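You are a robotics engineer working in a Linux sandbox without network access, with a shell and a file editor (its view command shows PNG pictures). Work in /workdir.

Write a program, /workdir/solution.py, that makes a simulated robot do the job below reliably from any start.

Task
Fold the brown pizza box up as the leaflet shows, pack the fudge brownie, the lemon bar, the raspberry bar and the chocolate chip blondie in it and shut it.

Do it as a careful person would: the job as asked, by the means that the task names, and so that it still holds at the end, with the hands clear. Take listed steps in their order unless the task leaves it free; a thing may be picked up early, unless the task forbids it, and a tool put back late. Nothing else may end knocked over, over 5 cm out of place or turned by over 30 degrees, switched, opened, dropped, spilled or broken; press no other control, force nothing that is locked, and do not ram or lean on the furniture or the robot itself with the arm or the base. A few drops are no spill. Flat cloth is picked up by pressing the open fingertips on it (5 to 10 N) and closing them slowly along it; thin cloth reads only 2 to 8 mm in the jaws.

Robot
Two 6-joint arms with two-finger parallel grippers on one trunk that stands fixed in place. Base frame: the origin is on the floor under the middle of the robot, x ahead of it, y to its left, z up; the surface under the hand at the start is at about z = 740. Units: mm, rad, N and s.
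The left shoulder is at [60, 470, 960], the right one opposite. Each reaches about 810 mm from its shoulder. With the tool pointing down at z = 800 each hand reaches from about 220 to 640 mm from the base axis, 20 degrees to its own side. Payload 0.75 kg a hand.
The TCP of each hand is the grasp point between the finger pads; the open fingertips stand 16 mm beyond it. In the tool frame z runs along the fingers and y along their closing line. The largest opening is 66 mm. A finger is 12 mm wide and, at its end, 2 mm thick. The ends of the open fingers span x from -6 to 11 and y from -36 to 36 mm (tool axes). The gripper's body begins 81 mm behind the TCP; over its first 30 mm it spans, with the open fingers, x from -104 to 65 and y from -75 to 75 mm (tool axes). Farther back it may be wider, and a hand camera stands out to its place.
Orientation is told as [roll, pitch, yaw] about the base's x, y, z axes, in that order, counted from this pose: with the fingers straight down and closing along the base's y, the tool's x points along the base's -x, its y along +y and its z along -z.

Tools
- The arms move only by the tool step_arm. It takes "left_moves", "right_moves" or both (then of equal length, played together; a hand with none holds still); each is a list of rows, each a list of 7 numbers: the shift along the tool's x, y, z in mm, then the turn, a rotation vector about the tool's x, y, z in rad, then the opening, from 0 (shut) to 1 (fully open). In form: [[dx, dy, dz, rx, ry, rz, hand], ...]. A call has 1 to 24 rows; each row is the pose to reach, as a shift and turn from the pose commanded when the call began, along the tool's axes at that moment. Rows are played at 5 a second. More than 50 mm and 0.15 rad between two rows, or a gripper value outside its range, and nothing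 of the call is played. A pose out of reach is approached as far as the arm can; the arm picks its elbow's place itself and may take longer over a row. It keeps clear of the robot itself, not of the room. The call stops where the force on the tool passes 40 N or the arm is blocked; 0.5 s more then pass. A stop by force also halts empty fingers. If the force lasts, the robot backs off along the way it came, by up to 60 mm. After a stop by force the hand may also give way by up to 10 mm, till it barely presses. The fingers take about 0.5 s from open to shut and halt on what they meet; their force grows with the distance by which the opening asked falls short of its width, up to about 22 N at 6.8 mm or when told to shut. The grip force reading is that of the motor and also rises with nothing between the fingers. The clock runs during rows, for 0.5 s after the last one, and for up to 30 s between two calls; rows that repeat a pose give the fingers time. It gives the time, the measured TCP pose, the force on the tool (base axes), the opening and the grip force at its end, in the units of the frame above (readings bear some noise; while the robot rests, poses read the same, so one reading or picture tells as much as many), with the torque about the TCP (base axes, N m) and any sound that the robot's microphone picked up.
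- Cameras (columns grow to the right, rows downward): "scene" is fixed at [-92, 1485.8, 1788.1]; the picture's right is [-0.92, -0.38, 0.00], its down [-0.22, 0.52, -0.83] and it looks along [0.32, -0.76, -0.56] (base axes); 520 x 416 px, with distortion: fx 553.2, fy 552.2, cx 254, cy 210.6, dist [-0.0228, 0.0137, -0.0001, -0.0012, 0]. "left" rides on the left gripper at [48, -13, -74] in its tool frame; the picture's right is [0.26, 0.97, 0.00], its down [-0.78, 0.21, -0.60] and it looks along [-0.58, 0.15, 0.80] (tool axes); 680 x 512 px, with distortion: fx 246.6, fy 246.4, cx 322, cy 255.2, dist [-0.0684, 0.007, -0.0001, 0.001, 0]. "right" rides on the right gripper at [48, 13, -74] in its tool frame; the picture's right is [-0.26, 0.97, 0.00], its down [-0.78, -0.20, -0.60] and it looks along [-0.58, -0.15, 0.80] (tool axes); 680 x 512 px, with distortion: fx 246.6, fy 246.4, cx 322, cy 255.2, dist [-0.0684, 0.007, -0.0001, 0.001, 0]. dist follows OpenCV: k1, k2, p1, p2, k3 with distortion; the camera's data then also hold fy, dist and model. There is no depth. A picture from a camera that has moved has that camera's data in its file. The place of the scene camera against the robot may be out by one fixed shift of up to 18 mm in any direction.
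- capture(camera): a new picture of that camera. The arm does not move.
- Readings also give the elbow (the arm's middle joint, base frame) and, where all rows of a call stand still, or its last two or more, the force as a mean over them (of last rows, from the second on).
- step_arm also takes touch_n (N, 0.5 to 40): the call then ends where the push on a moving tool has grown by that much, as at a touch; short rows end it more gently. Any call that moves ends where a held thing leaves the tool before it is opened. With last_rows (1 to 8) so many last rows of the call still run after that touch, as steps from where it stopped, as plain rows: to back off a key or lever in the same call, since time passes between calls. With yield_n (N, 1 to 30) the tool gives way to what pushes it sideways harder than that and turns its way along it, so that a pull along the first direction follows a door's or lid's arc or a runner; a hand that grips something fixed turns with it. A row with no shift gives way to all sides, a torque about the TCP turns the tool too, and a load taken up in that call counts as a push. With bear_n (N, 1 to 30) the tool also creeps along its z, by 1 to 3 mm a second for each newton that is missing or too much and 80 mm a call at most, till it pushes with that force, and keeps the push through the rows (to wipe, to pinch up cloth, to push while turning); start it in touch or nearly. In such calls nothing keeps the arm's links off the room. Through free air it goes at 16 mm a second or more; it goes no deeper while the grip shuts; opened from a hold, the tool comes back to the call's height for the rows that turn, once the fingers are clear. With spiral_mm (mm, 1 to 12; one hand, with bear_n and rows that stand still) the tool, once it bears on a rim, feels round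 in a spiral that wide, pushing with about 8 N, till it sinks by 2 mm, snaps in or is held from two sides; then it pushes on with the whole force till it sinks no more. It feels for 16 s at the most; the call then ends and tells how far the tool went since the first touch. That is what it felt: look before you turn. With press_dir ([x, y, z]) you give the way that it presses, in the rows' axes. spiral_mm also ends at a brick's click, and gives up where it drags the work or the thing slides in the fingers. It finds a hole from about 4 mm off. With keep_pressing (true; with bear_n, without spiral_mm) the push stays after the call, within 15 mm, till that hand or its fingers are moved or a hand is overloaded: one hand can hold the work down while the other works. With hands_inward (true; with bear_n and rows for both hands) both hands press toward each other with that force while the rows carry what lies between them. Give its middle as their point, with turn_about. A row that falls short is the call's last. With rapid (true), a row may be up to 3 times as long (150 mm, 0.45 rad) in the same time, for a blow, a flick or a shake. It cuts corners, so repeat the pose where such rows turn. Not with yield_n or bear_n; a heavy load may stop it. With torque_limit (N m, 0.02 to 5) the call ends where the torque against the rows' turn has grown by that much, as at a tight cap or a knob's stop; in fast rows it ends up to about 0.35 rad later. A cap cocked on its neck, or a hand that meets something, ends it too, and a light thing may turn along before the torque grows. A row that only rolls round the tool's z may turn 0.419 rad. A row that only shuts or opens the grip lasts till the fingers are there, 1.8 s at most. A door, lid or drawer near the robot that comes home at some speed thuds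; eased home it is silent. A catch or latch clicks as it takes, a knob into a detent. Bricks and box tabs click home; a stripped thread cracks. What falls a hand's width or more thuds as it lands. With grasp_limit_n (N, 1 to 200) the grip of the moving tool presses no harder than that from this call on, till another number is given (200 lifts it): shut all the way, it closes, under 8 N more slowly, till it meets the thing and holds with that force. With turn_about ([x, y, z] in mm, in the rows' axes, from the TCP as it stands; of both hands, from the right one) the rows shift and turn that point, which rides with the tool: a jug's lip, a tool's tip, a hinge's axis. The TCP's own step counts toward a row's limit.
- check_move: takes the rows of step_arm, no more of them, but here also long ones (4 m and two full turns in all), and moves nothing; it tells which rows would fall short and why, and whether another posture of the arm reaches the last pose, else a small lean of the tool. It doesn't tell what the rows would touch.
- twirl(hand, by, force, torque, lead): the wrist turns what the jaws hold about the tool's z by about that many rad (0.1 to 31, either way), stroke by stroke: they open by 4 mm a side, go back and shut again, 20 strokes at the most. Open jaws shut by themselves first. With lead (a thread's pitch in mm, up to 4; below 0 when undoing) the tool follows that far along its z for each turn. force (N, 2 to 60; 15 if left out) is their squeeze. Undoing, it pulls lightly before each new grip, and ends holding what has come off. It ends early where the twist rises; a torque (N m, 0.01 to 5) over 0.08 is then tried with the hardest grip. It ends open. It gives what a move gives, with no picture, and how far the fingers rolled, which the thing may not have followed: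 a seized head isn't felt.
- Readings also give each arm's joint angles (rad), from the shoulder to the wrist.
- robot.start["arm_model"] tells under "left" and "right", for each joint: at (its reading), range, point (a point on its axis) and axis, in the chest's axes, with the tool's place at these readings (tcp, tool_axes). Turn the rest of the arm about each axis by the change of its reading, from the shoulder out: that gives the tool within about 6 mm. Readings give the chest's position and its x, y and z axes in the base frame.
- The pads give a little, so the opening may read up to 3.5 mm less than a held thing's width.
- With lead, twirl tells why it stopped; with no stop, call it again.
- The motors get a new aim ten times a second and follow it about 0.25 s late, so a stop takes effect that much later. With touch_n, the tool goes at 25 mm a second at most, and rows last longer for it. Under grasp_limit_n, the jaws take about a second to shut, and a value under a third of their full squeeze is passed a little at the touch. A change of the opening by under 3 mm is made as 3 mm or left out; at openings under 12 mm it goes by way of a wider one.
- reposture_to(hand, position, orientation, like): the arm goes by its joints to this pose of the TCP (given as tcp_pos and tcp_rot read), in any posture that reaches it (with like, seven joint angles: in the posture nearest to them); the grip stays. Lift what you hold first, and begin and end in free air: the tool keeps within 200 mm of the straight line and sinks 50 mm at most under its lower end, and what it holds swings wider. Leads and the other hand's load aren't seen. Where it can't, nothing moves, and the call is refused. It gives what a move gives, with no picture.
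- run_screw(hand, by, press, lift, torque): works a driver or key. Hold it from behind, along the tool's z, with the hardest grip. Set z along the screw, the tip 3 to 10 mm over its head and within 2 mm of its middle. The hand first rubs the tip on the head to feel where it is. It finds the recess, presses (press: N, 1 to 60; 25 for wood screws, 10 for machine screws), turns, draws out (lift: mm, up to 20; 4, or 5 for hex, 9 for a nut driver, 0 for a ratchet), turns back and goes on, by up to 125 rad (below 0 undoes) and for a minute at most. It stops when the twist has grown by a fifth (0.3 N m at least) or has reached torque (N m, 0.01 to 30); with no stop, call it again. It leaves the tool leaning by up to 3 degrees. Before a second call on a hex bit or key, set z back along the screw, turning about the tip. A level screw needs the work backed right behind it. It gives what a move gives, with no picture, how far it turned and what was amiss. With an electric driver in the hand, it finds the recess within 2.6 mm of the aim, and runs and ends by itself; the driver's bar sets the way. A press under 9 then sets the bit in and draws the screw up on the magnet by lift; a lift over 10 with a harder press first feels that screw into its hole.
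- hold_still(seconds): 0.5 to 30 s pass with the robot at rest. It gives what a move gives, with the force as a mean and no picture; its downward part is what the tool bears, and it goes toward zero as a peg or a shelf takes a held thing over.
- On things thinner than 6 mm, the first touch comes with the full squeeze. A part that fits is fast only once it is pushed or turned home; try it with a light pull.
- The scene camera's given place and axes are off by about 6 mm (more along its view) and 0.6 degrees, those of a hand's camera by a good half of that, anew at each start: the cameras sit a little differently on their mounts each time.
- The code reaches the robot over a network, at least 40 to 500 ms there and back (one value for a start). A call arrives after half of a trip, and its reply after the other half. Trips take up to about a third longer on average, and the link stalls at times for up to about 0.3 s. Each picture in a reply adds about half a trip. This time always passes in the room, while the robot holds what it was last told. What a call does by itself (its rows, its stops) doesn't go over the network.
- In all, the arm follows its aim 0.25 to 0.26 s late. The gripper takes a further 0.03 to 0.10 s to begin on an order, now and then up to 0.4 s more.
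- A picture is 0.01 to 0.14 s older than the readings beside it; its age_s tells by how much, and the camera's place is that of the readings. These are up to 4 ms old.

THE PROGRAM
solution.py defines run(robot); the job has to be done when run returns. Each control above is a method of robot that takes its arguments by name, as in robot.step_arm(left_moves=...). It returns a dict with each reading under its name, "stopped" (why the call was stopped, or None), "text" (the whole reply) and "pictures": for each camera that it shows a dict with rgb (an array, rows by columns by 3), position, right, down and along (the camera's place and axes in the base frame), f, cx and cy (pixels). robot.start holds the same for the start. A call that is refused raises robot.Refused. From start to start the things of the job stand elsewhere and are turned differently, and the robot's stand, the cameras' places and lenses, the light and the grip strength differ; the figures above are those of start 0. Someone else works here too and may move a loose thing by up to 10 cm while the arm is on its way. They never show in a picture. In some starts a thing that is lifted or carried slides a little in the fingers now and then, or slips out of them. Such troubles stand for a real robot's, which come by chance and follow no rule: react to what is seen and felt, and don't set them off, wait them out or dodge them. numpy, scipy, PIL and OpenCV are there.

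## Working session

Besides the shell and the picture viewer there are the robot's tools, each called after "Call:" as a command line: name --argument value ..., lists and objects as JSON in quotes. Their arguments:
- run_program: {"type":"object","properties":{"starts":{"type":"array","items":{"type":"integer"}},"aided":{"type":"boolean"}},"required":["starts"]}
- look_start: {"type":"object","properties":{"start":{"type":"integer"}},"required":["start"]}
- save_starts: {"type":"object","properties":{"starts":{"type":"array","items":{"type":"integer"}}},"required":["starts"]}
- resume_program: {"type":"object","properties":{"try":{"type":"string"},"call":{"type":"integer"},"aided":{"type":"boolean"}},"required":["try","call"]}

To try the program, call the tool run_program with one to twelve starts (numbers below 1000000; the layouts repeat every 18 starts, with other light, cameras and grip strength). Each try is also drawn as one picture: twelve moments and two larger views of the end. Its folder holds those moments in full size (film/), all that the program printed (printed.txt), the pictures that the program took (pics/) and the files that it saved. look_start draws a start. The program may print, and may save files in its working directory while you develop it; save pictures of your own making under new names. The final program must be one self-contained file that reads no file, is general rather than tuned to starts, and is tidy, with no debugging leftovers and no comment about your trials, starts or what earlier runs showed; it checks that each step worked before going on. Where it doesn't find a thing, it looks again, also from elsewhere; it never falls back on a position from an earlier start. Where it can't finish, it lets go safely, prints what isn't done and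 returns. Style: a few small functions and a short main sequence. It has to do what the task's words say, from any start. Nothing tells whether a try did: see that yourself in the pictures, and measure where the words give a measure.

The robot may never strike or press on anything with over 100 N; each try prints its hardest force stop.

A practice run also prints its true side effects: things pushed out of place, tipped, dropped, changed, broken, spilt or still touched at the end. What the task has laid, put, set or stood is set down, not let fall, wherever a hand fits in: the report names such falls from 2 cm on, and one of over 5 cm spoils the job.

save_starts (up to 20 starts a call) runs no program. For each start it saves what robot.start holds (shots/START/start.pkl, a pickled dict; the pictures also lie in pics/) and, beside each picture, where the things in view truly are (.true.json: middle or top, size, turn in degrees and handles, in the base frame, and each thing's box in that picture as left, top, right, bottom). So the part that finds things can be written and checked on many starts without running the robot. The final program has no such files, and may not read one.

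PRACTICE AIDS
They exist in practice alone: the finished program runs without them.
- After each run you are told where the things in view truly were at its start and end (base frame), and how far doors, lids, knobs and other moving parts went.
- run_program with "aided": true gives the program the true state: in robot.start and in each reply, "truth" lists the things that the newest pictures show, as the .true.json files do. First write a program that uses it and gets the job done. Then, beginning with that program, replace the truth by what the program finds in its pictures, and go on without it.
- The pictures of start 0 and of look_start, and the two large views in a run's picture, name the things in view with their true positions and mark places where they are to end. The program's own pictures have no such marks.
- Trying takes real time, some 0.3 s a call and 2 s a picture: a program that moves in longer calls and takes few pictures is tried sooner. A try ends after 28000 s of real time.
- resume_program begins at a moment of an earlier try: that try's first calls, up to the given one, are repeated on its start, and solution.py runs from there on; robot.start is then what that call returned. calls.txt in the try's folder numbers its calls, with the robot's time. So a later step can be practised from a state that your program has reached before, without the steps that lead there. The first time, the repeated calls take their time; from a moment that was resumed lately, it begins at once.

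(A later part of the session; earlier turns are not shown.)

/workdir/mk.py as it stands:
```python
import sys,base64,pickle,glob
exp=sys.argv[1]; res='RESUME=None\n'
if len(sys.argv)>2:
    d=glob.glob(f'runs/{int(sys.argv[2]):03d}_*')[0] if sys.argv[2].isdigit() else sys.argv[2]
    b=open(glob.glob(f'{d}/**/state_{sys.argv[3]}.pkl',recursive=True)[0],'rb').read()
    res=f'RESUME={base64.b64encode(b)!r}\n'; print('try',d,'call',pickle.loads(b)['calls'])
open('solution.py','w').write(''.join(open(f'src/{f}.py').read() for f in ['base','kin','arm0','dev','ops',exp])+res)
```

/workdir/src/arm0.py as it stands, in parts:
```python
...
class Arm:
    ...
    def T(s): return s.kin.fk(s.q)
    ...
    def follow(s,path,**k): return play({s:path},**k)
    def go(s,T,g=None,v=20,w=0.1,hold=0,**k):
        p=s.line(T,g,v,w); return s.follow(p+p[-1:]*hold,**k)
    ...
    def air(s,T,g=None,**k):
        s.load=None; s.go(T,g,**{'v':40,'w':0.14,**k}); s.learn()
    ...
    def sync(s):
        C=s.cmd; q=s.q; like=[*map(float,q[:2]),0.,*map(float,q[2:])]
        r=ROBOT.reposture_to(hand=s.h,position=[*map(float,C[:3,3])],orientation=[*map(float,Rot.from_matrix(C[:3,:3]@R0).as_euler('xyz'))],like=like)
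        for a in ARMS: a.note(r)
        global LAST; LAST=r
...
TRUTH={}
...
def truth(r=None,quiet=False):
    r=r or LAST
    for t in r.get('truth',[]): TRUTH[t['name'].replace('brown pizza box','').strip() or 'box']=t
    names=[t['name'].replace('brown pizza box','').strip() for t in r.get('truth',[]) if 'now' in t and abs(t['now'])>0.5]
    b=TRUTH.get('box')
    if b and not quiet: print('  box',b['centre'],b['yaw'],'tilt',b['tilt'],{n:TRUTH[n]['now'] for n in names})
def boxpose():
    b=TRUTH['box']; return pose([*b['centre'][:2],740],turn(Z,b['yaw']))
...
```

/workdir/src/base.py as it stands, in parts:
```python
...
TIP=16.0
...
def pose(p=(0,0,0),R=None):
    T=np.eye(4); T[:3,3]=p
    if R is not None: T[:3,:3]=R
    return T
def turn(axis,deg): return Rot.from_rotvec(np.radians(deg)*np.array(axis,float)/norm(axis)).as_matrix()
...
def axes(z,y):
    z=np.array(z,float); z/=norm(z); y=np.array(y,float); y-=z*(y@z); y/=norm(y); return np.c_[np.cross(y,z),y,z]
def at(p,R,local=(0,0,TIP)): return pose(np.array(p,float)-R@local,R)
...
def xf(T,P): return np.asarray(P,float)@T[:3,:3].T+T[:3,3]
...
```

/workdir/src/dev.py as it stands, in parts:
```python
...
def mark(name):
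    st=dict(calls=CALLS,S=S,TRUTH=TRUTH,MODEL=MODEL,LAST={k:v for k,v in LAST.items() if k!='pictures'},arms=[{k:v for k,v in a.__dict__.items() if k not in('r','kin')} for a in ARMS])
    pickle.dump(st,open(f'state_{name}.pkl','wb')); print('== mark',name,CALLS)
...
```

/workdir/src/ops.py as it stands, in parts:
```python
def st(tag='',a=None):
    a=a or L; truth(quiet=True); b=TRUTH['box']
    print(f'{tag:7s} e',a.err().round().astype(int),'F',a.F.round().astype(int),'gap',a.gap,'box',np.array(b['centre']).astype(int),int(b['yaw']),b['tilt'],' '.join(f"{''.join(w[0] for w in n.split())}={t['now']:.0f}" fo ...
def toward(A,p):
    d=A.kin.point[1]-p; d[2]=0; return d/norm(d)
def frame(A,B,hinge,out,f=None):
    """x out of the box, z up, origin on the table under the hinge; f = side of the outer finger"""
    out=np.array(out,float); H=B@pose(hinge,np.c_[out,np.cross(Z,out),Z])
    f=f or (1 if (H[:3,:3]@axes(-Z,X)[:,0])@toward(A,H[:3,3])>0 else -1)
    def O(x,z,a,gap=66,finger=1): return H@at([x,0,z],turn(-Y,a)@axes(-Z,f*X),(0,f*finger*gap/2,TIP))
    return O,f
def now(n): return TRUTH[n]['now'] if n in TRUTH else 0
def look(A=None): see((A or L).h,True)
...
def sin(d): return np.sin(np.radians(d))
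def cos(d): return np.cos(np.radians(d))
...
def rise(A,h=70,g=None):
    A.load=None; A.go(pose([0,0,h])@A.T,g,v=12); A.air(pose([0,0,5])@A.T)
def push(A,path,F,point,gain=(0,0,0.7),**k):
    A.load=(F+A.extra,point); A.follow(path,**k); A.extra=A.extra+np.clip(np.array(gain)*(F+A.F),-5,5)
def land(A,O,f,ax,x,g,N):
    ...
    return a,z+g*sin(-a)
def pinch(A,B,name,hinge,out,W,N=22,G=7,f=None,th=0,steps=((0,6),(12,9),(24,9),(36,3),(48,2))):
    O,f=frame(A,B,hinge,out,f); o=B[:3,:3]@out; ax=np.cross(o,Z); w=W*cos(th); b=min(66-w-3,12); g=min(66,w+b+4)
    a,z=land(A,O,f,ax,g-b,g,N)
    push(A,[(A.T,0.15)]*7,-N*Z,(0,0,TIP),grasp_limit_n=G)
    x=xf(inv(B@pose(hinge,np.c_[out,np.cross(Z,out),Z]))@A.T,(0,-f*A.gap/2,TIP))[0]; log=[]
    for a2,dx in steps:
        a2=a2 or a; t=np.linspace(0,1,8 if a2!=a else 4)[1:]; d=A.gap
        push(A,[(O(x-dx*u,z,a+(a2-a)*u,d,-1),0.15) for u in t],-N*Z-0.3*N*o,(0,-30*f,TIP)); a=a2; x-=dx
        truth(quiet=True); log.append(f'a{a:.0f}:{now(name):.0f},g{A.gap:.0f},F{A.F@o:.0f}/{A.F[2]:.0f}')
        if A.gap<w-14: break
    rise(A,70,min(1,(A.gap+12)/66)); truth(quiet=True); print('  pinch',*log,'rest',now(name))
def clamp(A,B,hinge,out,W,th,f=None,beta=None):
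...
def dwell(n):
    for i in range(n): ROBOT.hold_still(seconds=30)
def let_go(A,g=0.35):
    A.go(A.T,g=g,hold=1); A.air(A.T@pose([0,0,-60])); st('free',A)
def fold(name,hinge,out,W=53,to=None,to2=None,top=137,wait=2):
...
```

```bash
cd /workdir
cat > src/e5.py <<'EOF'
import time
def pinch3(A,B,name,hinge,out,W,N=22,G=7,drag=0.7,pre=6,f=None,b=None,lat=0.3):
    O,f=frame(A,B,hinge,out,f); o=B[:3,:3]@out; ax=np.cross(o,Z); b=b or min(66-W-3,12); g=min(66,W+b+3); t0=time.time(); s0=LAST['time_s']
    def rep():
        truth(quiet=True); Bn=boxpose(); H=inv(Bn@pose(hinge,np.c_[out,np.cross(Z,out),Z])); T=H@A.read; ar=np.degrees(np.arctan2(T[0,2],-T[2,2])); to=xf(T,(0,f*A.gap/2,TIP)); th=TRUTH[name]['now']; ti=xf(T,(0,-f*A.gap/2,TIP))
        print(f'{th:.1f}/{1.35+W*sin(th)+1.35*cos(th)-(to[2]-ti[2]+2.5):.1f}/{A.gap:.1f}/{A.F@o:.0f}',end=' ')
    print('>>',name,N,G,drag,pre,b)
    a,z=land(A,O,f,ax,g-b,g,N)
    push(A,[(A.T,0.15)]*7,-N*Z,(0,0,TIP),grasp_limit_n=G); rep()
    x=xf(inv(B@pose(hinge,np.c_[out,np.cross(Z,out),Z]))@A.T,(0,-f*A.gap/2,TIP))[0]
    for a2 in (a,2,5,8,10,12,14,16,18,21,24,28,33):
        t=np.linspace(0,1,3)[1:]; d=A.gap; dx=drag*(a2-a) if a2!=a else pre
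        push(A,[(O(x-dx*u,z,a+(a2-a)*u,d,-1),0.15) for u in t],-N*Z-lat*N*o,(0,-30*f,TIP)); rep(); a=a2; x-=dx
        if A.gap<W-12: break
    rise(A,70,min(1,(A.gap+12)/66)); truth(quiet=True); print('rest',TRUTH[name]['now'],'real',round(time.time()-t0),'sim',round(LAST['time_s']-s0))
def main():
    R.air(at([330,-300,1000],axes(-Z,Y)))
    for name,h,o,W,k in [('left side',[-91.4,0,0],-X,53,dict(G=3)),('right side',[91.4,40,0],X,53,dict(G=12)),('left lid wing',[-85.6,240,0],-X,45,dict(G=7,b=4)),('right lid wing',[85.6,240,0],X,45,dict(G=4,N=12))]:
        O,f=frame(L,boxpose(),h,o); L.air(O(10,90,0,0),g=1); look()
        try: pinch3(L,boxpose(),name,h,np.array(o),W,**k)
        except RuntimeError as e: print(e); L.q=L.qr.copy(); rise(L,70,1)
EOF
python mk.py e5
```

```text
(no output)
```

Call:
run_program --starts '[0]' --aided true

```text
start 0: the program ran to its end; ended at 123 s after 92 calls; force stops 0; side effects: none; picture: runs/046_start0/film.png
truly, at the start (base frame, mm): brown pizza box middle [458.0, 199.0, 741.0], turned 17.0 degrees; fudge brownie middle [595.0, -283.0, 754.0], turned 74.0 degrees; brown pizza box inside top [457.0, 201.0, 743.0], turned 17.0 degrees; lemon bar middle [619.0, -213.0, 754.0], turned 72.0 degrees; raspberry bar middle [491.0, -247.0, 754.0], turned 70.0 degrees; chocolate chip blondie middle [515.0, -177.0, 754.0], turned 68.0 degrees; brown pizza box left front ear middle [380.0, 48.0, 741.0], turned to -0.0 degrees (shut 90.0, open 0.0); brown pizza box left side middle [345.0, 165.0, 741.0], turned to 0.0 degrees (shut 90.0, open 0.0); brown pizza box front wall middle [493.0, 81.0, 741.0], turned to -0.0 degrees (shut 90.0, open 0.0); brown pizza box left back ear middle [309.0, 282.0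, 741.0], turned to 0.0 degrees (shut 90.0, open 0.0); brown pizza box wall top middle [502.0, 52.0, 741.0], turned to -0.0 degrees (shut 90.0, open 0.0); brown pizza box inner wall middle [510.0, 24.0, 741.0], turned to -0.0 degrees (shut 90.0, open 0.0); air vent middle [360.0, -395.0, 751.0], turned -90.0 degrees; bottle collar middle [450.0, -395.0, 752.0], turned -90.0 degrees; small baking sheet middle [555.0, -230.0, 746.0], turned 71.0 degrees; brown pizza box back wall middle [422.0, 317.0, 741.0], turned to -0.0 degrees (shut 90.0, open 0.0)
truly, at the end (base frame, mm): brown pizza box middle [471.0, 203.0, 742.0], turned 16.0 degrees; fudge brownie middle [595.0, -283.0, 754.0], turned 74.0 degrees; brown pizza box inside top [470.0, 205.0, 743.0], turned 16.0 degrees; lemon bar middle [619.0, -213.0, 754.0], turned 72.0 degrees; raspberry bar middle [491.0, -247.0, 754.0], turned 70.0 degrees; chocolate chip blondie middle [515.0, -177.0, 754.0], turned 68.0 degrees; brown pizza box right lid wing middle [505.0, 469.0, 742.0], turned to 0.1 degrees (shut 90.0, open 0.0); brown pizza box lid middle [403.0, 435.0, 741.0], turned to 0.0 degrees (shut 90.0, open 0.0); brown pizza box right back ear middle [549.0, 354.0, 742.0], turned to 0.0 degrees (shut 90.0, open 0.0); brown pizza box back wall middle [436.0, 322.0, 742.0], turned to -0.0 degrees (shut 90.0, open 0.0); brown pizza box lid flap middle [371.0, 544.0, 742.0], turned to 0.1 degrees (shut 90.0, open 0.0); brown pizza box left lid wing middle [299.0, 408.0, 745.0], turned to 10.7 degrees (shut 90.0, open 0.0); shoe basket middle [500.0, 675.0, 762.0], turned -90.0 degrees; brown pizza box right side middle [584.0, 237.0, 742.0], turned to 0.1 degrees (shut 90.0, open 0.0); brown pizza box left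 back ear middle [323.0, 287.0, 742.0], turned to 0.0 degrees (shut 90.0, open 0.0); baby shoe middle [316.0, 630.0, 761.0], turned -96.0 degrees
truly, parts that move: brown pizza box left front ear turns from 90 (shut) to 0 (open) degrees: -0 at the start, -0 to -0 on the way, 0 at the end; brown pizza box left side turns from 90 (shut) to 0 (open) degrees: 0 at the start, 0 to 8.1 on the way, 0.1 at the end; brown pizza box front wall turns from 90 (shut) to 0 (open) degrees: -0 at the start, -0 to 0.1 on the way, 0.1 at the end; brown pizza box left back ear turns from 90 (shut) to 0 (open) degrees: 0 at the start, 0 to 0 on the way, 0 at the end; brown pizza box wall top turns from 90 (shut) to 0 (open) degrees: -0 at the start, -0 to -0 on the way, 0 at the end; brown pizza box inner wall turns from 90 (shut) to 0 (open) degrees: -0 at the start, -0 to -0 on the way, -0 at the end; brown pizza box back wall turns from 90 (shut) to 0 (open) degrees: -0 at the start, -0 to -0 on the way, -0 at the end; brown pizza box right side turns from 90 (shut) to 0 (open) degrees: 0 at the start, 0 to 14.7 on the way, 0.1 at the end
  box [458.0, 199.0, 741.0] 17.0 tilt 0 {}
>> left side 22 3 0.7 6 10
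0.0/2.8/64.0/2 0.6/2.7/61.7/9 4.8/2.6/61.7/10 8.1/2.4/61.5/11 0.0/-4.2/33.5/-0 rest 0.0 real 22 sim 25
>> right side 22 12 0.7 6 10
0.0/3.3/61.4/2 0.7/3.2/60.9/12 6.0/3.2/60.0/13 9.3/3.2/59.6/13 12.5/3.1/59.2/13 14.7/2.9/59.0/13 0.1/-5.5/29.9/-3 rest 0.1 real 25 sim 27
>> left lid wing 22 7 0.7 6 4
0.0/2.6/47.7/5 0.3/2.6/46.9/8 4.8/2.7/46.8/11 7.5/2.8/46.5/9 10.9/2.7/46.4/12 12.8/2.4/46.2/10 14.6/2.5/46.1/11 16.5/2.4/46.0/11 18.7/2.4/45.9/12 20.7/2.2/45.6/11 23.6/2.3/45.5/12 26.8/2.3/45.4/13 31.1/2.3/45.1/13 10.7/-3.5/22.6/2 rest 10.7 real 42 sim 37
>> right lid wing 12 4 0.7 6 12
0.2/2.9/55.1/2 0.9/3.0/54.8/8 6.6/3.1/54.6/9 9.6/2.7/54.5/9 0.1/-5.1/40.7/-0 0.1/-2.6/17.2/1 rest 0.1 real 21 sim 24
```

```bash
cd /workdir; python - <<'EOF'
s=open('/workdir/src/e5.py').read()
s=s.replace("""print(f'{th:.1f}/{1.35+W*sin(th)+1.35*cos(th)-(to[2]-ti[2]+2.5):.1f}/{A.gap:.1f}/{A.F@o:.0f}',end=' ')""",
"""Mi=(A.M-np.cross(A.read[:3,:3]@[0,-f*(A.gap/2+1),TIP],A.F)/1000)@ax; print(f'{th:.1f}/{1.35+W*sin(th)+1.35*cos(th)-(to[2]-ti[2]+2.5):.1f}/{A.gap:.1f}/{A.F@o:.0f},{A.F[2]:.0f}/M{Mi*100:.0f}/g{LAST["left_grasp_force"]:.0f}',end=' ')""")
s=s.replace("dict(G=3)","dict(G=9,N=30)").replace("dict(G=12)","dict(G=15,N=30)").replace("dict(G=7,b=4)","dict(G=10,N=22)").replace("dict(G=4,N=12)","dict(G=5,N=30)").replace("(a,2,5,8,10,12,14,16,18,21,24,28,33)","(a,1,4,7,10,12,14,17,20,24,28,33,40)")
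open('/workdir/src/e5.py','w').write(s)
EOF
python mk.py e5
```

```text
(no output)
```

Call:
run_program --starts '[0]' --aided true

```text
start 0: the program ran to its end; ended at 133 s after 103 calls; force stops 2, the hardest at 45 N; side effects: none; picture: runs/047_start0/film.png
truly, at the start (base frame, mm): brown pizza box middle [458.0, 199.0, 741.0], turned 17.0 degrees; fudge brownie middle [595.0, -283.0, 754.0], turned 74.0 degrees; brown pizza box inside top [457.0, 201.0, 743.0], turned 17.0 degrees; lemon bar middle [619.0, -213.0, 754.0], turned 72.0 degrees; raspberry bar middle [491.0, -247.0, 754.0], turned 70.0 degrees; chocolate chip blondie middle [515.0, -177.0, 754.0], turned 68.0 degrees; brown pizza box left front ear middle [380.0, 48.0, 741.0], turned to -0.0 degrees (shut 90.0, open 0.0); brown pizza box left side middle [345.0, 165.0, 741.0], turned to 0.0 degrees (shut 90.0, open 0.0); brown pizza box front wall middle [493.0, 81.0, 741.0], turned to -0.0 degrees (shut 90.0, open 0.0); brown pizza box left back ear middle [309.0, 282.0, 741.0], turned to 0.0 degrees (shut 90.0, open 0.0); brown pizza box wall top middle [502.0, 52.0, 741.0], turned to -0.0 degrees (shut 90.0, open 0.0); brown pizza box inner wall middle [510.0, 24.0, 741.0], turned to -0.0 degrees (shut 90.0, open 0.0); air vent middle [360.0, -395.0, 751.0], turned -90.0 degrees; bottle collar middle [450.0, -395.0, 752.0], turned -90.0 degrees; small baking sheet middle [555.0, -230.0, 746.0], turned 71.0 degrees; brown pizza box back wall middle [422.0, 317.0, 741.0], turned to -0.0 degrees (shut 90.0, open 0.0)
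truly, at the end (base frame, mm): brown pizza box middle [442.0, 196.0, 742.0], turned 18.0 degrees; fudge brownie middle [595.0, -283.0, 754.0], turned 74.0 degrees; lemon bar middle [619.0, -213.0, 754.0], turned 72.0 degrees; raspberry bar middle [491.0, -247.0, 754.0], turned 70.0 degrees; chocolate chip blondie middle [515.0, -177.0, 754.0], turned 68.0 degrees; brown pizza box right lid wing middle [468.0, 462.0, 750.0], turned to 25.1 degrees (shut 90.0, open 0.0); brown pizza box lid middle [368.0, 426.0, 741.0], turned to 0.0 degrees (shut 90.0, open 0.0); brown pizza box right back ear middle [517.0, 349.0, 744.0], turned to 0.0 degrees (shut 90.0, open 0.0); brown pizza box lid flap middle [333.0, 534.0, 742.0], turned to 0.1 degrees (shut 90.0, open 0.0); brown pizza box back wall middle [404.0, 314.0, 742.0], turned to -0.0 degrees (shut 90.0, open 0.0); brown pizza box left lid wing middle [265.0, 396.0, 745.0], turned to 9.2 degrees (shut 90.0, open 0.0); baby shoe middle [316.0, 630.0, 761.0], turned -96.0 degrees; shoe basket middle [500.0, 675.0, 762.0], turned -90.0 degrees; brown pizza box left back ear middle [292.0, 277.0, 742.0], turned to 0.1 degrees (shut 90.0, open 0.0); brown pizza box right side middle [555.0, 233.0, 744.0], turned to 4.8 degrees (shut 90.0, open 0.0); air vent middle [360.0, -395.0, 751.0], turned -90.0 degrees
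truly, parts that move: brown pizza box left front ear turns from 90 (shut) to 0 (open) degrees: -0 at the start, -0 to -0 on the way, 0 at the end; brown pizza box left side turns from 90 (shut) to 0 (open) degrees: 0 at the start, 0 to 14 on the way, 0.1 at the end; brown pizza box front wall turns from 90 (shut) to 0 (open) degrees: -0 at the start, -0 to 0.1 on the way, 0.1 at the end; brown pizza box left back ear turns from 90 (shut) to 0 (open) degrees: 0 at the start, 0 to 0.1 on the way, 0.1 at the end; brown pizza box wall top turns from 90 (shut) to 0 (open) degrees: -0 at the start, -0 to -0 on the way, -0 at the end; brown pizza box inner wall turns from 90 (shut) to 0 (open) degrees: -0 at the start, -0 to -0 on the way, -0 at the end; brown pizza box back wall turns from 90 (shut) to 0 (open) degrees: -0 at the start, -0.1 to 0.1 on the way, -0 at the end; brown pizza box right side turns from 90 (shut) to 0 (open) degrees: 0 at the start, 0 to 21.5 on the way, 4.8 at the end
  box [458.0, 199.0, 741.0] 17.0 tilt 0 {}
>> left side 30 9 0.7 6 10
0.1/2.8/62.1/3,28/M-7/g8 0.6/2.7/61.9/12,26/M-11/g7 4.4/2.8/61.6/13,30/M-21/g8 7.6/2.8/61.3/14,32/M-22/g8 10.9/2.6/60.8/13,30/M-27/g8 14.0/2.5/60.4/13,29/M-38/g8 0.1/-5.7/30.4/-1,20/M-1/g0    ! ['stopped in row 2 (left hand): the force on the tool passed its limit at 42 N (the readings are from after the stop); the commanded pose is now the measured one']
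rest 0.1 real 32 sim 28
>> right side 30 15 0.7 6 10
0.0/3.3/60.7/6,29/M-10/g15 0.4/3.3/60.0/16,29/M-22/g13 4.7/3.3/59.6/16,28/M-27/g12 8.4/3.4/59.5/17,30/M-37/g12 11.9/3.5/59.3/17,31/M-44/g13 14.8/3.1/58.6/17,30/M-42/g12 16.5/2.8/58.2/15,29/M-45/g13 18.6/2.8/58.1/16,29/M-47/g12 21.5/2.5/57.6/15,31/M-42/g12 4.6/0.8/11.6/-3,28/M1/g0 rest 4.6 real 28 sim 29
>> left lid wing 22 10 0.7 6 12
0.2/2.9/57.2/4,22/M-4/g9 0.0/2.8/56.4/11,22/M9/g10 4.0/2.9/56.3/10,21/M-15/g10 8.1/2.8/56.0/11,20/M-27/g9 11.9/2.8/55.7/10,18/M-36/g9 15.7/2.9/55.5/11,23/M-38/g9 18.1/2.8/55.3/12,25/M-36/g11 20.0/2.6/54.9/11,22/M-41/g9 24.0/2.6/54.6/13,24/M-39/g8 28.0/2.7/54.2/13,22/M-37/g8 9.2/-5.3/31.9/2,4/M5/g0 rest 9.2 real 30 sim 31
>> right lid wing 30 5 0.7 6 12
0.2/3.1/60.0/4,28/M-25/g5 1.2/3.1/59.7/16,29/M-13/g4 5.6/3.2/59.6/16,30/M-31/g5 9.2/3.2/59.4/16,30/M-38/g4 13.8/3.2/59.1/16,30/M-46/g4 17.8/3.2/58.9/16,31/M-42/g6 20.6/3.3/58.5/16,29/M-49/g5 23.1/3.3/58.3/17,30/M-48/g5 27.0/3.3/57.9/15,29/M-42/g4 30.8/3.2/57.5/16,30/M-42/g3 36.2/3.3/56.6/15,29/M-26/g4 41.3/3.2/55.9/15,29/M-24/g3 47.5/3.0/54.7/15,29/M-27/g4 55.9/2.7/52.7/13,32/M-14/g4    ! ['stopped in row 1 (left hand): the force on the tool passed its limit at 45 N (the readings are from after the stop); the commanded pose is now the measured one']
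rest 25.1 real 36 sim 35
```

```bash
cd /workdir
cat >> src/ops.py <<'EOF'
def ear(A,name,sx,sy,N=13,p=(18,27),wait=1,tilt=5):
    c=xf(boxpose(),[sx*60,sy*80,0]); A.air(at(c+[0,0,130],A.T[:3,:3] if A.T[2,2]<-0.9 else axes(-Z,Y)),g=1); look(); B=boxpose()
    u=-sx*X; v=-sy*Y; P=np.array([sx*91.4,sy*93.3,2.7])+p[0]*u+p[1]*v
    d=lambda g: u*cos(g)+v*sin(g)
    f=1 if (B[:3,:3]@axes(-Z,d(-90))[:,0])@toward(A,xf(B,P))>0 else -1
    def O(g,gap,z=0): return B@at(P+z*Z,turn(np.cross(d(g),Z),tilt)@axes(-Z,f*d(g)),(0,-f*gap/2,TIP))
    A.air(O(-132,66,100),g=1,grasp_limit_n=200); A.sync(); A.air(O(-132,66,62)); A.air(O(-132,66,8),v=12); st('over')
    A.go(O(-132,66,-1),v=4); A.extra=np.zeros(3); pt=(0,-20*f,TIP)
    for i in range(2): push(A,[(O(-132,66,-0.5),1)]*2,-N*Z,pt)
    last=(-132,66)
    for g,gap in [(-110,60),(-85,45),(-65,28),(-50,14),(-47,4)]:
        push(A,[(O(a,b,-0.5),b/66) for a,b in np.linspace(last,(g,gap),6)[1:]],-N*Z,pt); last=(g,gap); st(f'{g}')
    dwell(wait)
    push(A,[(O(-55,b,-0.5),b/66) for b in np.linspace(A.gap,45,8)],-N*Z,pt); st('open')
    rise(A,80); st('free')
EOF
cat > src/e6.py <<'EOF'
def main():
    ear(L,'left front ear',-1,-1); ear(L,'right front ear',1,-1); mark('fe')
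    ear(L,'right back ear',1,1,p=(16,30)); ear(L,'left back ear',-1,1,p=(16,30)); mark('be')
EOF
python mk.py e6 32 r1
```

```text
try runs/032_start0 call 59
```

```bash
cd /workdir; ls runs/032_start0 runs | tail -22; tail -5 runs/032_start0/printed.txt; sed -n '1,3p;55,62p' runs/032_start0/calls.txt; tail -2 runs/032_start0/calls.txt; grep -n "mark" runs/032_start0/solution.py | cut -c1-150
```

```text
037_start0
038_start0
039_start0
040_start0
041_start0
041_start1
041_start10
042_start0
043_start0
044_start0
045_start0
046_start0
047_start0

runs/032_start0:
calls.txt
film
film.png
pics
printed.txt
solution.py
state_r1.pkl
    u, s, vh = gufunc(a, signature=signature)
               ~~~~~~^^^^^^^^^^^^^^^^^^^^^^^^
    raise LinAlgError("SVD did not converge")
numpy.linalg.LinAlgError: SVD did not converge
1 1.5 s step_arm
2 2.5 s reposture_to
3 5.4 s step_arm
55 159.5 s step_arm
56 161.4 s step_arm
57 163.2 s step_arm
58 164.6 s step_arm
59 164.8 s capture
60 167.0 s step_arm
61 167.3 s capture
62 168.4 s step_arm
109 247.8 s reposture_to
110 248.7 s step_arm
141:def mark(name):
143:    pickle.dump(st,open(f'state_{name}.pkl','wb')); print('== mark',name,CALLS)
218:    side('right side',[91.4,60,0],X,to2=(410,220,3)); mark('r1')
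219:    side('left side',[-91.4,0,0],-X,to=(410,220,3)); mark('l1')
```

```bash
cd /workdir; sed -i 's/def pinch(A,B,name,hinge,out,W,N=22,G=7,/def pinch(A,B,name,hinge,out,W,N=27,G=6,/' src/ops.py
python - <<'EOF'
s=open('/workdir/src/ops.py').read()
s=s.replace("""    rise(A,70,min(1,(A.gap+12)/66)); truth(quiet=True); print('  pinch'""","""    A.load=(-5*Z,(0,0,TIP)); A.go(A.T,hold=1)
    rise(A,70,min(1,(A.gap+12)/66)); truth(quiet=True); print('  pinch'""")
open('/workdir/src/ops.py','w').write(s)
EOF
cat > src/e6.py <<'EOF'
def main():
    R.air(at([330,-300,1000],axes(-Z,Y)))
    fold('left side',[-91.4,0,0],-X,to=(410,220,3),to2=(420,230,3),wait=1)
    fold('right side',[91.4,30,0],X,to2=(410,220,0),wait=1); mark('r1')
    ear(L,'left front ear',-1,-1); ear(L,'right front ear',1,-1); mark('fe')
EOF
python mk.py e6
```

```text
(no output)
```

Call:
run_program --starts '[0]' --aided true

```text
start 0: the program ran to its end; ended at 377 s after 176 calls; force stops 0; side effects: bake box right front ear is still touched; picture: runs/048_start0/film.png
truly, at the start (base frame, mm): brown pizza box middle [458.0, 199.0, 741.0], turned 17.0 degrees; fudge brownie middle [595.0, -283.0, 754.0], turned 74.0 degrees; brown pizza box inside top [457.0, 201.0, 743.0], turned 17.0 degrees; lemon bar middle [619.0, -213.0, 754.0], turned 72.0 degrees; raspberry bar middle [491.0, -247.0, 754.0], turned 70.0 degrees; chocolate chip blondie middle [515.0, -177.0, 754.0], turned 68.0 degrees; brown pizza box left front ear middle [380.0, 48.0, 741.0], turned to -0.0 degrees (shut 90.0, open 0.0); brown pizza box left side middle [345.0, 165.0, 741.0], turned to 0.0 degrees (shut 90.0, open 0.0); brown pizza box front wall middle [493.0, 81.0, 741.0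], turned to -0.0 degrees (shut 90.0, open 0.0); brown pizza box left back ear middle [309.0, 282.0, 741.0], turned to 0.0 degrees (shut 90.0, open 0.0); brown pizza box wall top middle [502.0, 52.0, 741.0], turned to -0.0 degrees (shut 90.0, open 0.0); brown pizza box inner wall middle [510.0, 24.0, 741.0], turned to -0.0 degrees (shut 90.0, open 0.0); air vent middle [360.0, -395.0, 751.0], turned -90.0 degrees; bottle collar middle [450.0, -395.0, 752.0], turned -90.0 degrees; small baking sheet middle [555.0, -230.0, 746.0], turned 71.0 degrees; brown pizza box back wall middle [422.0, 317.0, 741.0], turned to -0.0 degrees (shut 90.0, open 0.0)
truly, at the end (base frame, mm): brown pizza box middle [407.0, 237.0, 793.0], turned -2.0 degrees; fudge brownie middle [595.0, -283.0, 754.0], turned 74.0 degrees; brown pizza box inside top [407.0, 239.0, 795.0], turned -2.0 degrees; lemon bar middle [619.0, -213.0, 754.0], turned 72.0 degrees; raspberry bar middle [491.0, -247.0, 754.0], turned 70.0 degrees; chocolate chip blondie middle [515.0, -177.0, 754.0], turned 68.0 degrees; brown pizza box right front ear middle [478.0, 136.0, 846.0], turned to 64.9 degrees (shut 90.0, open 0.0); brown pizza box front wall middle [401.0, 116.0, 816.0], turned to 0.1 degrees (shut 90.0, open 0.0); brown pizza box wall top middle [400.0, 87.0, 822.0], turned to -0.0 degrees (shut 90.0, open 0.0); brown pizza box inner wall middle [399.0, 58.0, 827.0], turned to 0.0 degrees (shut 90.0, open 0.0); brown pizza box right side middle [508.0, 237.0, 818.0], turned to 69.5 degrees (shut 90.0, open 0.0); brown pizza box left front ear middle [331.0, 151.0, 845.0], turned to 82.9 degrees (shut 90.0, open 0.0); brown pizza box left side middle [307.0, 246.0, 818.0], turned to 72.5 degrees (shut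 90.0, open 0.0); brown pizza box right back ear middle [513.0, 358.0, 795.0], turned to -1.3 degrees (shut 90.0, open 0.0); brown pizza box back wall middle [412.0, 359.0, 772.0], turned to 1.9 degrees (shut 90.0, open 0.0); brown pizza box left back ear middle [312.0, 367.0, 796.0], turned to -1.2 degrees (shut 90.0, open 0.0)
truly, parts that move: brown pizza box left front ear turns from 90 (shut) to 0 (open) degrees: -0 at the start, -1.5 to 139.8 on the way, 82.9 at the end; brown pizza box left side turns from 90 (shut) to 0 (open) degrees: 0 at the start, 0 to 135.5 on the way, 72.5 at the end; brown pizza box front wall turns from 90 (shut) to 0 (open) degrees: -0 at the start, -0 to 0.3 on the way, 0.1 at the end; brown pizza box left back ear turns from 90 (shut) to 0 (open) degrees: 0 at the start, -1.6 to 0 on the way, -1.2 at the end; brown pizza box wall top turns from 90 (shut) to 0 (open) degrees: -0 at the start, -0 to -0 on the way, -0 at the end; brown pizza box inner wall turns from 90 (shut) to 0 (open) degrees: -0 at the start, -0 to -0 on the way, 0 at the end; brown pizza box back wall turns from 90 (shut) to 0 (open) degrees: -0 at the start, -0.2 to 1.9 on the way, 1.9 at the end; brown pizza box right side turns from 90 (shut) to 0 (open) degrees: 0 at the start, 0 to 135.8 on the way, 69.5 at the end
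 -2] gap 23.0 box [422 232 742] 2 0 lfe=-1 ls=81 lbe=-1
  pinch a-2:1,g62,F16/25 a12:18,g61,F16/28 a24:5,g31,F-2/31 rest 5.1
  pinch a-3:6,g60,F15/26 a12:23,g59,F14/27 a24:35,g58,F13/28 a36:49,g56,F12/25 a48:62,g54,F11/27 rest 29.9
clamp21 e [ 0  0 -1] F [ 4 -2  0] gap 2.9 box [366 232 743] 2 1 lfe=-1 ls=80 lbe=-1 rs=71
sw90    e [-1  0  0] F [ 5 -2 -1] gap 2.6 box [366 232 742] 2 1 lfe=-1 ls=80 lbe=-1 rs=85
sw137   e [-1  0  0] F [1 0 2] gap 2.1 box [364 231 741] 2 0 lfe=-1 ls=80 lbe=-1 rs=134
sw90    e [0 0 0] F [-3  2  0] gap 2.0 box [368 234 743] 2 0 lfe=-1 ls=80 lbe=-1 rs=90 rbe=-1 rfe=-1
slide   e [-1  0  0] F [-5  2  0] gap 2.0 box [409 223 742] 0 1 lfe=-1 ls=80 lbe=-1 rs=89 rbe=-1 rfe=-1
free    e [0 0 0] F [ 0  1 -2] gap 23.0 box [408 223 742] 0 0 lfe=-1 ls=80 lbe=-1 rs=81 rbe=-1 rfe=-1
== mark r1 140
over    e [0 0 0] F [1 0 2] gap 65.9 box [408 223 742] 0 0 lfe=-1 ls=80 lbe=-1 rs=81 rbe=-1 rfe=-1
-110    e [0 2 0] F [-4  2  7] gap 60.7 box [408 223 741] 0 0 lfe=17 ls=93 lbe=-1 rs=81 rbe=-1 rfe=-1
-85     e [1 1 0] F [ 1 -2 11] gap 45.4 box [408 222 741] 0 0 lfe=72 ls=85 lbe=-1 rs=81 rbe=-1 rfe=-1
-65     e [2 1 0] F [ 3 -2 11] gap 28.1 box [408 221 741] 0 0 lfe=102 ls=77 lbe=-1 rs=81 rbe=-1 rfe=-1
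-50     e [2 1 0] F [ 2 -1 11] gap 13.9 box [409 220 741] 0 0 lfe=128 ls=73 lbe=-1 rs=81 rbe=-1 rfe=-1
-47     e [ 3 -1  0] F [ 6 -5 10] gap 5.5 box [409 220 742] 0 0 lfe=140 ls=73 lbe=-1 rs=81 rbe=-1 rfe=-1
open    e [-3  5  0] F [-7  8 24] gap 46.4 box [403 224 741] -1 0 lfe=88 ls=72 lbe=-1 rs=81 rbe=-1 rfe=-1
free    e [0 0 0] F [ 0  1 -3] gap 44.8 box [403 224 742] -1 0 lfe=83 ls=72 lbe=-1 rs=81 rbe=-1 rfe=-1
over    e [0 0 0] F [0 0 1] gap 65.8 box [403 224 742] -1 0 lfe=83 ls=72 lbe=-1 rs=81 rbe=-1 rfe=-1
-110    e [ 1 -3  1] F [ 4 -2  6] gap 59.0 box [404 224 741] -1 0 lfe=83 ls=72 lbe=-1 rs=92 rbe=-1 rfe=21
-85     e [ 0 -5  1] F [ 6 -7 12] gap 44.0 box [404 225 742] -1 0 lfe=83 ls=72 lbe=-1 rs=83 rbe=-1 rfe=66
-65     e [-2 -6  0] F [ 3 -5 11] gap 27.3 box [404 226 742] -1 0 lfe=83 ls=72 lbe=-1 rs=77 rbe=-1 rfe=92
-50     e [-3 -8  1] F [-4 -2 23] gap 13.9 box [403 226 741] -1 0 lfe=83 ls=72 lbe=-1 rs=75 rbe=-1 rfe=109
-47     e [-4 -8  1] F [-6  0 15] gap 4.7 box [405 228 742] -2 0 lfe=83 ls=72 lbe=-1 rs=75 rbe=-1 rfe=121
open    e [2 0 1] F [2 0 6] gap 45.4 box [410 234 741] -2 0 lfe=83 ls=72 lbe=-1 rs=74 rbe=-1 rfe=79
free    e [0 0 0] F [ 0  1 -2] gap 45.2 box [407 237 793] -2 11 lfe=83 ls=72 lbe=-1 bw=2 rs=70 rbe=-1 rfe=65
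== mark fe 176
```

```bash
cd /workdir; head -12 $(ls -d runs/* | tail -1)/printed.txt
```

```text
  box [458.0, 199.0, 741.0] 17.0 tilt 0 {}
  pinch a-2:1,g61,F11/28 a12:16,g60,F11/26 a24:1,g24,F3/16 rest 0.8
  pinch a-2:2,g61,F12/26 a12:16,g59,F12/26 a24:4,g19,F-2/16 rest 3.9
   ! ['stopped in row 2 (left hand): the held thing left the tool; the commanded pose is now the measured one']
  pinch a-2:4,g61,F12/30 a12:21,g60,F12/26 a24:32,g58,F12/27 a36:45,g56,F14/27 a48:57,g54,F13/28 rest 26.7
clamp21 e [ 2 -2  2] F [-2  1 -1] gap 2.8 box [508 220 744] 17 1 ls=68 rs=1 rfe=1
sw90    e [ 3 -2  1] F [-3  2  0] gap 2.4 box [509 220 742] 16 1 ls=85 rs=1 rfe=1
slide   e [ 3  0 -1] F [ 3 -2 -2] gap 2.3 box [415 224 742] 3 0 ls=86
sw137   e [ 2 -1  1] F [-4  2  3] gap 2.1 box [414 223 741] 2 0 ls=134
sw90    e [ 2  0 -1] F [ 3 -2  0] gap 2.0 box [412 223 742] 3 0 lfe=-1 ls=89 lbe=-1
slide   e [ 1 -1 -1] F [-1 -1 -1] gap 2.0 box [421 232 742] 2 0 lfe=-1 ls=89 lbe=-1
free    e [0 0 0] F [-1  0 -2] gap 23.0 box [422 232 742] 2 0 lfe=-1 ls=81 lbe=-1
```

```bash
cd /workdir
python - <<'EOF'
s=open('/workdir/src/ops.py').read()
a=s.index("    last=(-132,66)")
s=s[:a]+'''    keys=[(-132,66),(-110,60),(-85,45),(-65,28),(-48,14),(-43,4)]
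    def seg(k0,k1): push(A,[(O(a,b,-0.5),b/66) for a,b in np.linspace(k0,k1,6)[1:]],-N*Z,pt)
    for k0,k1 in zip(keys,keys[1:]): seg(k0,k1)
    st('in'); dwell(wait)
    keys=[(-43,A.gap+3),(-60,26),(-85,46),(-120,60)]
    for k0,k1 in zip(keys,keys[1:]): seg(k0,k1)
    st('open'); rise(A,80); st('free')
def chain(psi,up,r):
    """point r along the inner wall, in the frame of the front crease (x outward, z up), and that wall's angle"""
    e=lambda d: np.array([cos(d),sin(d)])
    return np.array([0,1.35])+53.2*e(psi)+6.6*e(psi+up/2)+r*e(psi+up)
def front(A):
    out=-Y; hinge=[0,-153,0]; name='inner wall'; up=lambda: now('inner wall')+now('wall top')
    for i in range(8):
        O,f=frame(A,boxpose(),hinge,out); A.air(O(10,110,0,0),g=1); look(); B=boxpose(); print('  upper',now('wall top'),now('inner wall'),now('front wall'))
        if up()>14: break
        pinch(A,B,name,[0,-156.3,0],out,52.3,th=up(),steps=((0,6),(12,9),(24,7),(33,3),(40,2)))
    r,u=clamp(A,B,hinge,out,55.6,up()); r-=3.3; mark('fc')
    O,f=frame(A,B,[0,-96.5,0],out)
    def path(k0,k1,n): A.follow([(O(*chain(a,b,r),a+b-90,0),0) for a,b in np.linspace(k0,k1,n)[1:]]); st(f'{k1}')
    path((0,u),(0,100),6); path((0,100),(0,145),10); dwell(1)
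    path((0,145),(50,100),10); path((50,100),(100,58),12); dwell(1)
    path((100,58),(60,70),10); let_go(A,0.4)
    A.air(O(0,150,0,0),g=1); look(); st('rest')
def roll(A,gap=62):
    B=boxpose(); O,f=frame(A,B,[0,-96.5,0],-Y); psi,up=now('front wall'),now('inner wall')+now('wall top')
    p=chain(psi,up,44)+[0,2]
    A.air(O(*(p+[0,50]),0,gap,-1),g=gap/66,grasp_limit_n=200); A.sync(); A.air(O(*(p+[0,12]),0,gap,-1),v=10); k0=(psi,up)
    for k1 in [(psi,up+1),(66,90),(74,106),(86,125)]:
        A.follow([(O(*(chain(a,b,44)+[0,2]),0,gap,-1),gap/66) for a,b in np.linspace(k0,k1,6)[1:]]); st(f'{k1}'); k0=k1
    x,z=chain(*k0,44)+[0,2]
    for g,zz in ((45,25),(30,18),(18,12),(0,10)):
        A.go(O(6,zz,0,max(g,9),1),g=g/66,v=3,hold=1); st(f'g{g}'); print([l for l in LAST['text'].split('\\n') if 'sound' in l or 'click' in l])
    A.go(A.T,g=0,hold=5); st('hold'); look()
    A.go(A.T,g=0.5,hold=2); st('open'); rise(A,90); look(); st('free')
'''
s=s.replace("def ear(A,name,sx,sy,N=13,p=(18,27)","def ear(A,name,sx,sy,N=13,p=(15,31)")
open('/workdir/src/ops.py','w').write(s)
EOF
cat > src/e6.py <<'EOF'
def main():
    ear(L,'left front ear',-1,-1); ear(L,'right front ear',1,-1); mark('fe')
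    front(L); mark('fr'); roll(L); mark('ro')
EOF
python mk.py e6 48 r1
```

```text
try runs/048_start0 call 140
```

Call:
resume_program --try "runs/048_start0" --call 140 --aided true

```text
start 0: the program crashed; ended at 420 s after 65 calls; force stops 0; side effects: none; picture: runs/049_start0/film.png
truly, at the start (base frame, mm): brown pizza box middle [458.0, 199.0, 741.0], turned 17.0 degrees; fudge brownie middle [595.0, -283.0, 754.0], turned 74.0 degrees; brown pizza box inside top [457.0, 201.0, 743.0], turned 17.0 degrees; lemon bar middle [619.0, -213.0, 754.0], turned 72.0 degrees; raspberry bar middle [491.0, -247.0, 754.0], turned 70.0 degrees; chocolate chip blondie middle [515.0, -177.0, 754.0], turned 68.0 degrees; brown pizza box left front ear middle [380.0, 48.0, 741.0], turned to -0.0 degrees (shut 90.0, open 0.0); brown pizza box left side middle [345.0, 165.0, 741.0], turned to 0.0 degrees (shut 90.0, open 0.0); brown pizza box front wall middle [493.0, 81.0, 741.0], turned to -0.0 degrees (shut 90.0, open 0.0); brown pizza box left back ear middle [309.0, 282.0, 741.0], turned to 0.0 degrees (shut 90.0, open 0.0); brown pizza box wall top middle [502.0, 52.0, 741.0], turned to -0.0 degrees (shut 90.0, open 0.0); brown pizza box inner wall middle [510.0, 24.0, 741.0], turned to -0.0 degrees (shut 90.0, open 0.0); air vent middle [360.0, -395.0, 751.0], turned -90.0 degrees; bottle collar middle [450.0, -395.0, 752.0], turned -90.0 degrees; small baking sheet middle [555.0, -230.0, 746.0], turned 71.0 degrees; brown pizza box back wall middle [422.0, 317.0, 741.0], turned to -0.0 degrees (shut 90.0, open 0.0)
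truly, at the end (base frame, mm): brown pizza box middle [408.0, 255.0, 742.0], turned -3.0 degrees; fudge brownie middle [595.0, -283.0, 754.0], turned 74.0 degrees; brown pizza box inside top [408.0, 257.0, 743.0], turned -3.0 degrees; lemon bar middle [619.0, -213.0, 754.0], turned 72.0 degrees; raspberry bar middle [491.0, -247.0, 754.0], turned 70.0 degrees; chocolate chip blondie middle [515.0, -177.0, 754.0], turned 68.0 degrees; brown pizza box inner wall middle [400.0, 74.0, 748.0], turned to 14.0 degrees (shut 90.0, open 0.0); brown pizza box wall top middle [401.0, 102.0, 742.0], turned to 0.5 degrees (shut 90.0, open 0.0); brown pizza box front wall middle [403.0, 132.0, 742.0], turned to -0.0 degrees (shut 90.0, open 0.0); brown pizza box left front ear middle [331.0, 163.0, 776.0], turned to 84.9 degrees (shut 90.0, open 0.0); brown pizza box right front ear middle [477.0, 154.0, 776.0], turned to 80.1 degrees (shut 90.0, open 0.0); brown pizza box left side middle [308.0, 260.0, 767.0], turned to 70.6 degrees (shut 90.0, open 0.0); brown pizza box right side middle [509.0, 251.0, 767.0], turned to 70.0 degrees (shut 90.0, open 0.0); air vent middle [360.0, -395.0, 751.0], turned -90.0 degrees; bottle collar middle [450.0, -395.0, 752.0], turned -90.0 degrees; handle ring middle [275.0, -450.0, 757.0], turned -90.0 degrees
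truly, parts that move: brown pizza box left front ear turns from 90 (shut) to 0 (open) degrees: -0 at the start, -1.5 to 143 on the way, 84.9 at the end; brown pizza box left side turns from 90 (shut) to 0 (open) degrees: 0 at the start, 0 to 135.5 on the way, 70.6 at the end; brown pizza box front wall turns from 90 (shut) to 0 (open) degrees: -0 at the start, -0.1 to 0.4 on the way, -0 at the end; brown pizza box left back ear turns from 90 (shut) to 0 (open) degrees: 0 at the start, -1.6 to 0 on the way, -1.2 at the end; brown pizza box wall top turns from 90 (shut) to 0 (open) degrees: -0 at the start, -0.4 to 14.7 on the way, 0.5 at the end; brown pizza box inner wall turns from 90 (shut) to 0 (open) degrees: -0 at the start, -0.1 to 36.7 on the way, 14 at the end; brown pizza box back wall turns from 90 (shut) to 0 (open) degrees: -0 at the start, -0.2 to 0.3 on the way, -0 at the end; brown pizza box right side turns from 90 (shut) to 0 (open) degrees: 0 at the start, 0 to 135.8 on the way, 70 at the end
s=71 lbe=-1 rs=81 rbe=-1 rfe=-1
open    e [-1  0  0] F [ 0 -2 12] gap 59.6 box [403 225 741] 0 0 lfe=85 ls=71 lbe=-1 rs=81 rbe=-1 rfe=-1
free    e [0 0 0] F [-1  0 -3] gap 60.1 box [403 225 742] 0 0 lfe=85 ls=71 lbe=-1 rs=81 rbe=-1 rfe=-1
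over    e [0 0 0] F [ 1 -1  2] gap 66.0 box [403 225 742] 0 0 lfe=85 ls=71 lbe=-1 rs=81 rbe=-1 rfe=-1
in      e [-2 -5  0] F [-1 -2 15] gap 3.9 box [406 230 741] -2 0 lfe=85 ls=71 lbe=-1 rs=70 rbe=-1 rfe=134
open    e [3 5 0] F [-6  8 14] gap 58.5 box [409 231 742] -2 0 lfe=85 ls=71 lbe=-1 rs=70 rbe=-1 rfe=80
free    e [0 0 0] F [ 0  1 -2] gap 60.8 box [409 230 742] -2 0 lfe=85 ls=71 lbe=-1 rs=70 rbe=-1 rfe=80
== mark fe 180
  upper -0.0 0.0 0.3
  pinch a-2:-0,g59,F14/24 a12:8,g59,F16/27 a24:16,g58,F14/28 a33:26,g57,F12/28 a40:37,g56,F11/24 rest 14.0
  upper 0.5 14.0 -0.0
Traceback (most recent call last):
  File "solution.py", line 158, in run
    main()
    ~~~~^^
  File "solution.py", line 278, in main
    front(L); mark('fr'); roll(L); mark('ro')
    ~~~~~^^^
  File "solution.py", line 258, in front
    r,u=clamp(A,B,hinge,out,55.6,up()); r-=3.3; mark('fc')
        ~~~~~^^^^^^^^^^^^^^^^^^^^^^^^^
  File "solution.py", line 207, in clamp
    A.air(O(*(P+70*u),-beta,gap),g=gap/66,grasp_limit_n=200); A.air(O(*(P+(s+8)*u),-beta,gap),v=20); A.air(O(*(P+3*u),-beta,gap),v=8); A.go(O(*P,-beta,gap))
    ~~~~~^^^^^^^^^^^^^^^^^^^^^^^^^^^^^^^^^^^^^^^^^^^^^^^^^^^
  File "solution.py", line 96, in air
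    s.load=None; s.go(T,g,**{'v':40,'w':0.14,**k}); s.learn()
                 ~~~~^^^^^^^^^^^^^^^^^^^^^^^^^^^^^
  File "solution.py", line 93, in go
    p=s.line(T,g,v,w); return s.follow(p+p[-1:]*hold,**k)
                              ~~~~~~~~^^^^^^^^^^^^^^^^^^^
  File "solution.py", line 91, in follow
    def follow(s,path,**k): return play({s:path},**k)
                                   ~~~~^^^^^^^^^^^^^^
  File "solution.py", line 107, in play
    A={a:a.aims(p) for a,p in paths.items()}; n=max(map(len,A.values()))
         ~~~~~~^^^
  File "solution.py", line 83, in aims
    if e>0.5: raise RuntimeError(f'{s.h} unreachable {T[:3,3]} {e} {q}')
              ^^^^^^^^^^^^^^^^^^^^^^^^^^^^^^^^^^^^^^^^^^^^^^^^^^^^^^^^^^
RuntimeError: left unreachable [396.1  27.8 825. ] 57.058296457227165 [ 1.   1.   0.6 -0.2  1.8  0.9]
```

```bash
cd /workdir; head -22 $(ls -d runs/* | tail -1)/printed.txt
```

```text
over    e [0 0 0] F [ 1 -1  2] gap 65.9 box [408 223 742] 0 0 lfe=-1 ls=80 lbe=-1 rs=81 rbe=-1 rfe=-1
in      e [ 3 -1  0] F [ 6 -5 10] gap 6.7 box [406 222 742] 1 0 lfe=143 ls=71 lbe=-1 rs=81 rbe=-1 rfe=-1
open    e [-1  0  0] F [ 0 -2 12] gap 59.6 box [403 225 741] 0 0 lfe=85 ls=71 lbe=-1 rs=81 rbe=-1 rfe=-1
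free    e [0 0 0] F [-1  0 -3] gap 60.1 box [403 225 742] 0 0 lfe=85 ls=71 lbe=-1 rs=81 rbe=-1 rfe=-1
over    e [0 0 0] F [ 1 -1  2] gap 66.0 box [403 225 742] 0 0 lfe=85 ls=71 lbe=-1 rs=81 rbe=-1 rfe=-1
in      e [-2 -5  0] F [-1 -2 15] gap 3.9 box [406 230 741] -2 0 lfe=85 ls=71 lbe=-1 rs=70 rbe=-1 rfe=134
open    e [3 5 0] F [-6  8 14] gap 58.5 box [409 231 742] -2 0 lfe=85 ls=71 lbe=-1 rs=70 rbe=-1 rfe=80
free    e [0 0 0] F [ 0  1 -2] gap 60.8 box [409 230 742] -2 0 lfe=85 ls=71 lbe=-1 rs=70 rbe=-1 rfe=80
== mark fe 180
  upper -0.0 0.0 0.3
  pinch a-2:-0,g59,F14/24 a12:8,g59,F16/27 a24:16,g58,F14/28 a33:26,g57,F12/28 a40:37,g56,F11/24 rest 14.0
  upper 0.5 14.0 -0.0
Traceback (most recent call last):
  File "solution.py", line 158, in run
    main()
    ~~~~^^
  File "solution.py", line 278, in main
    front(L); mark('fr'); roll(L); mark('ro')
```

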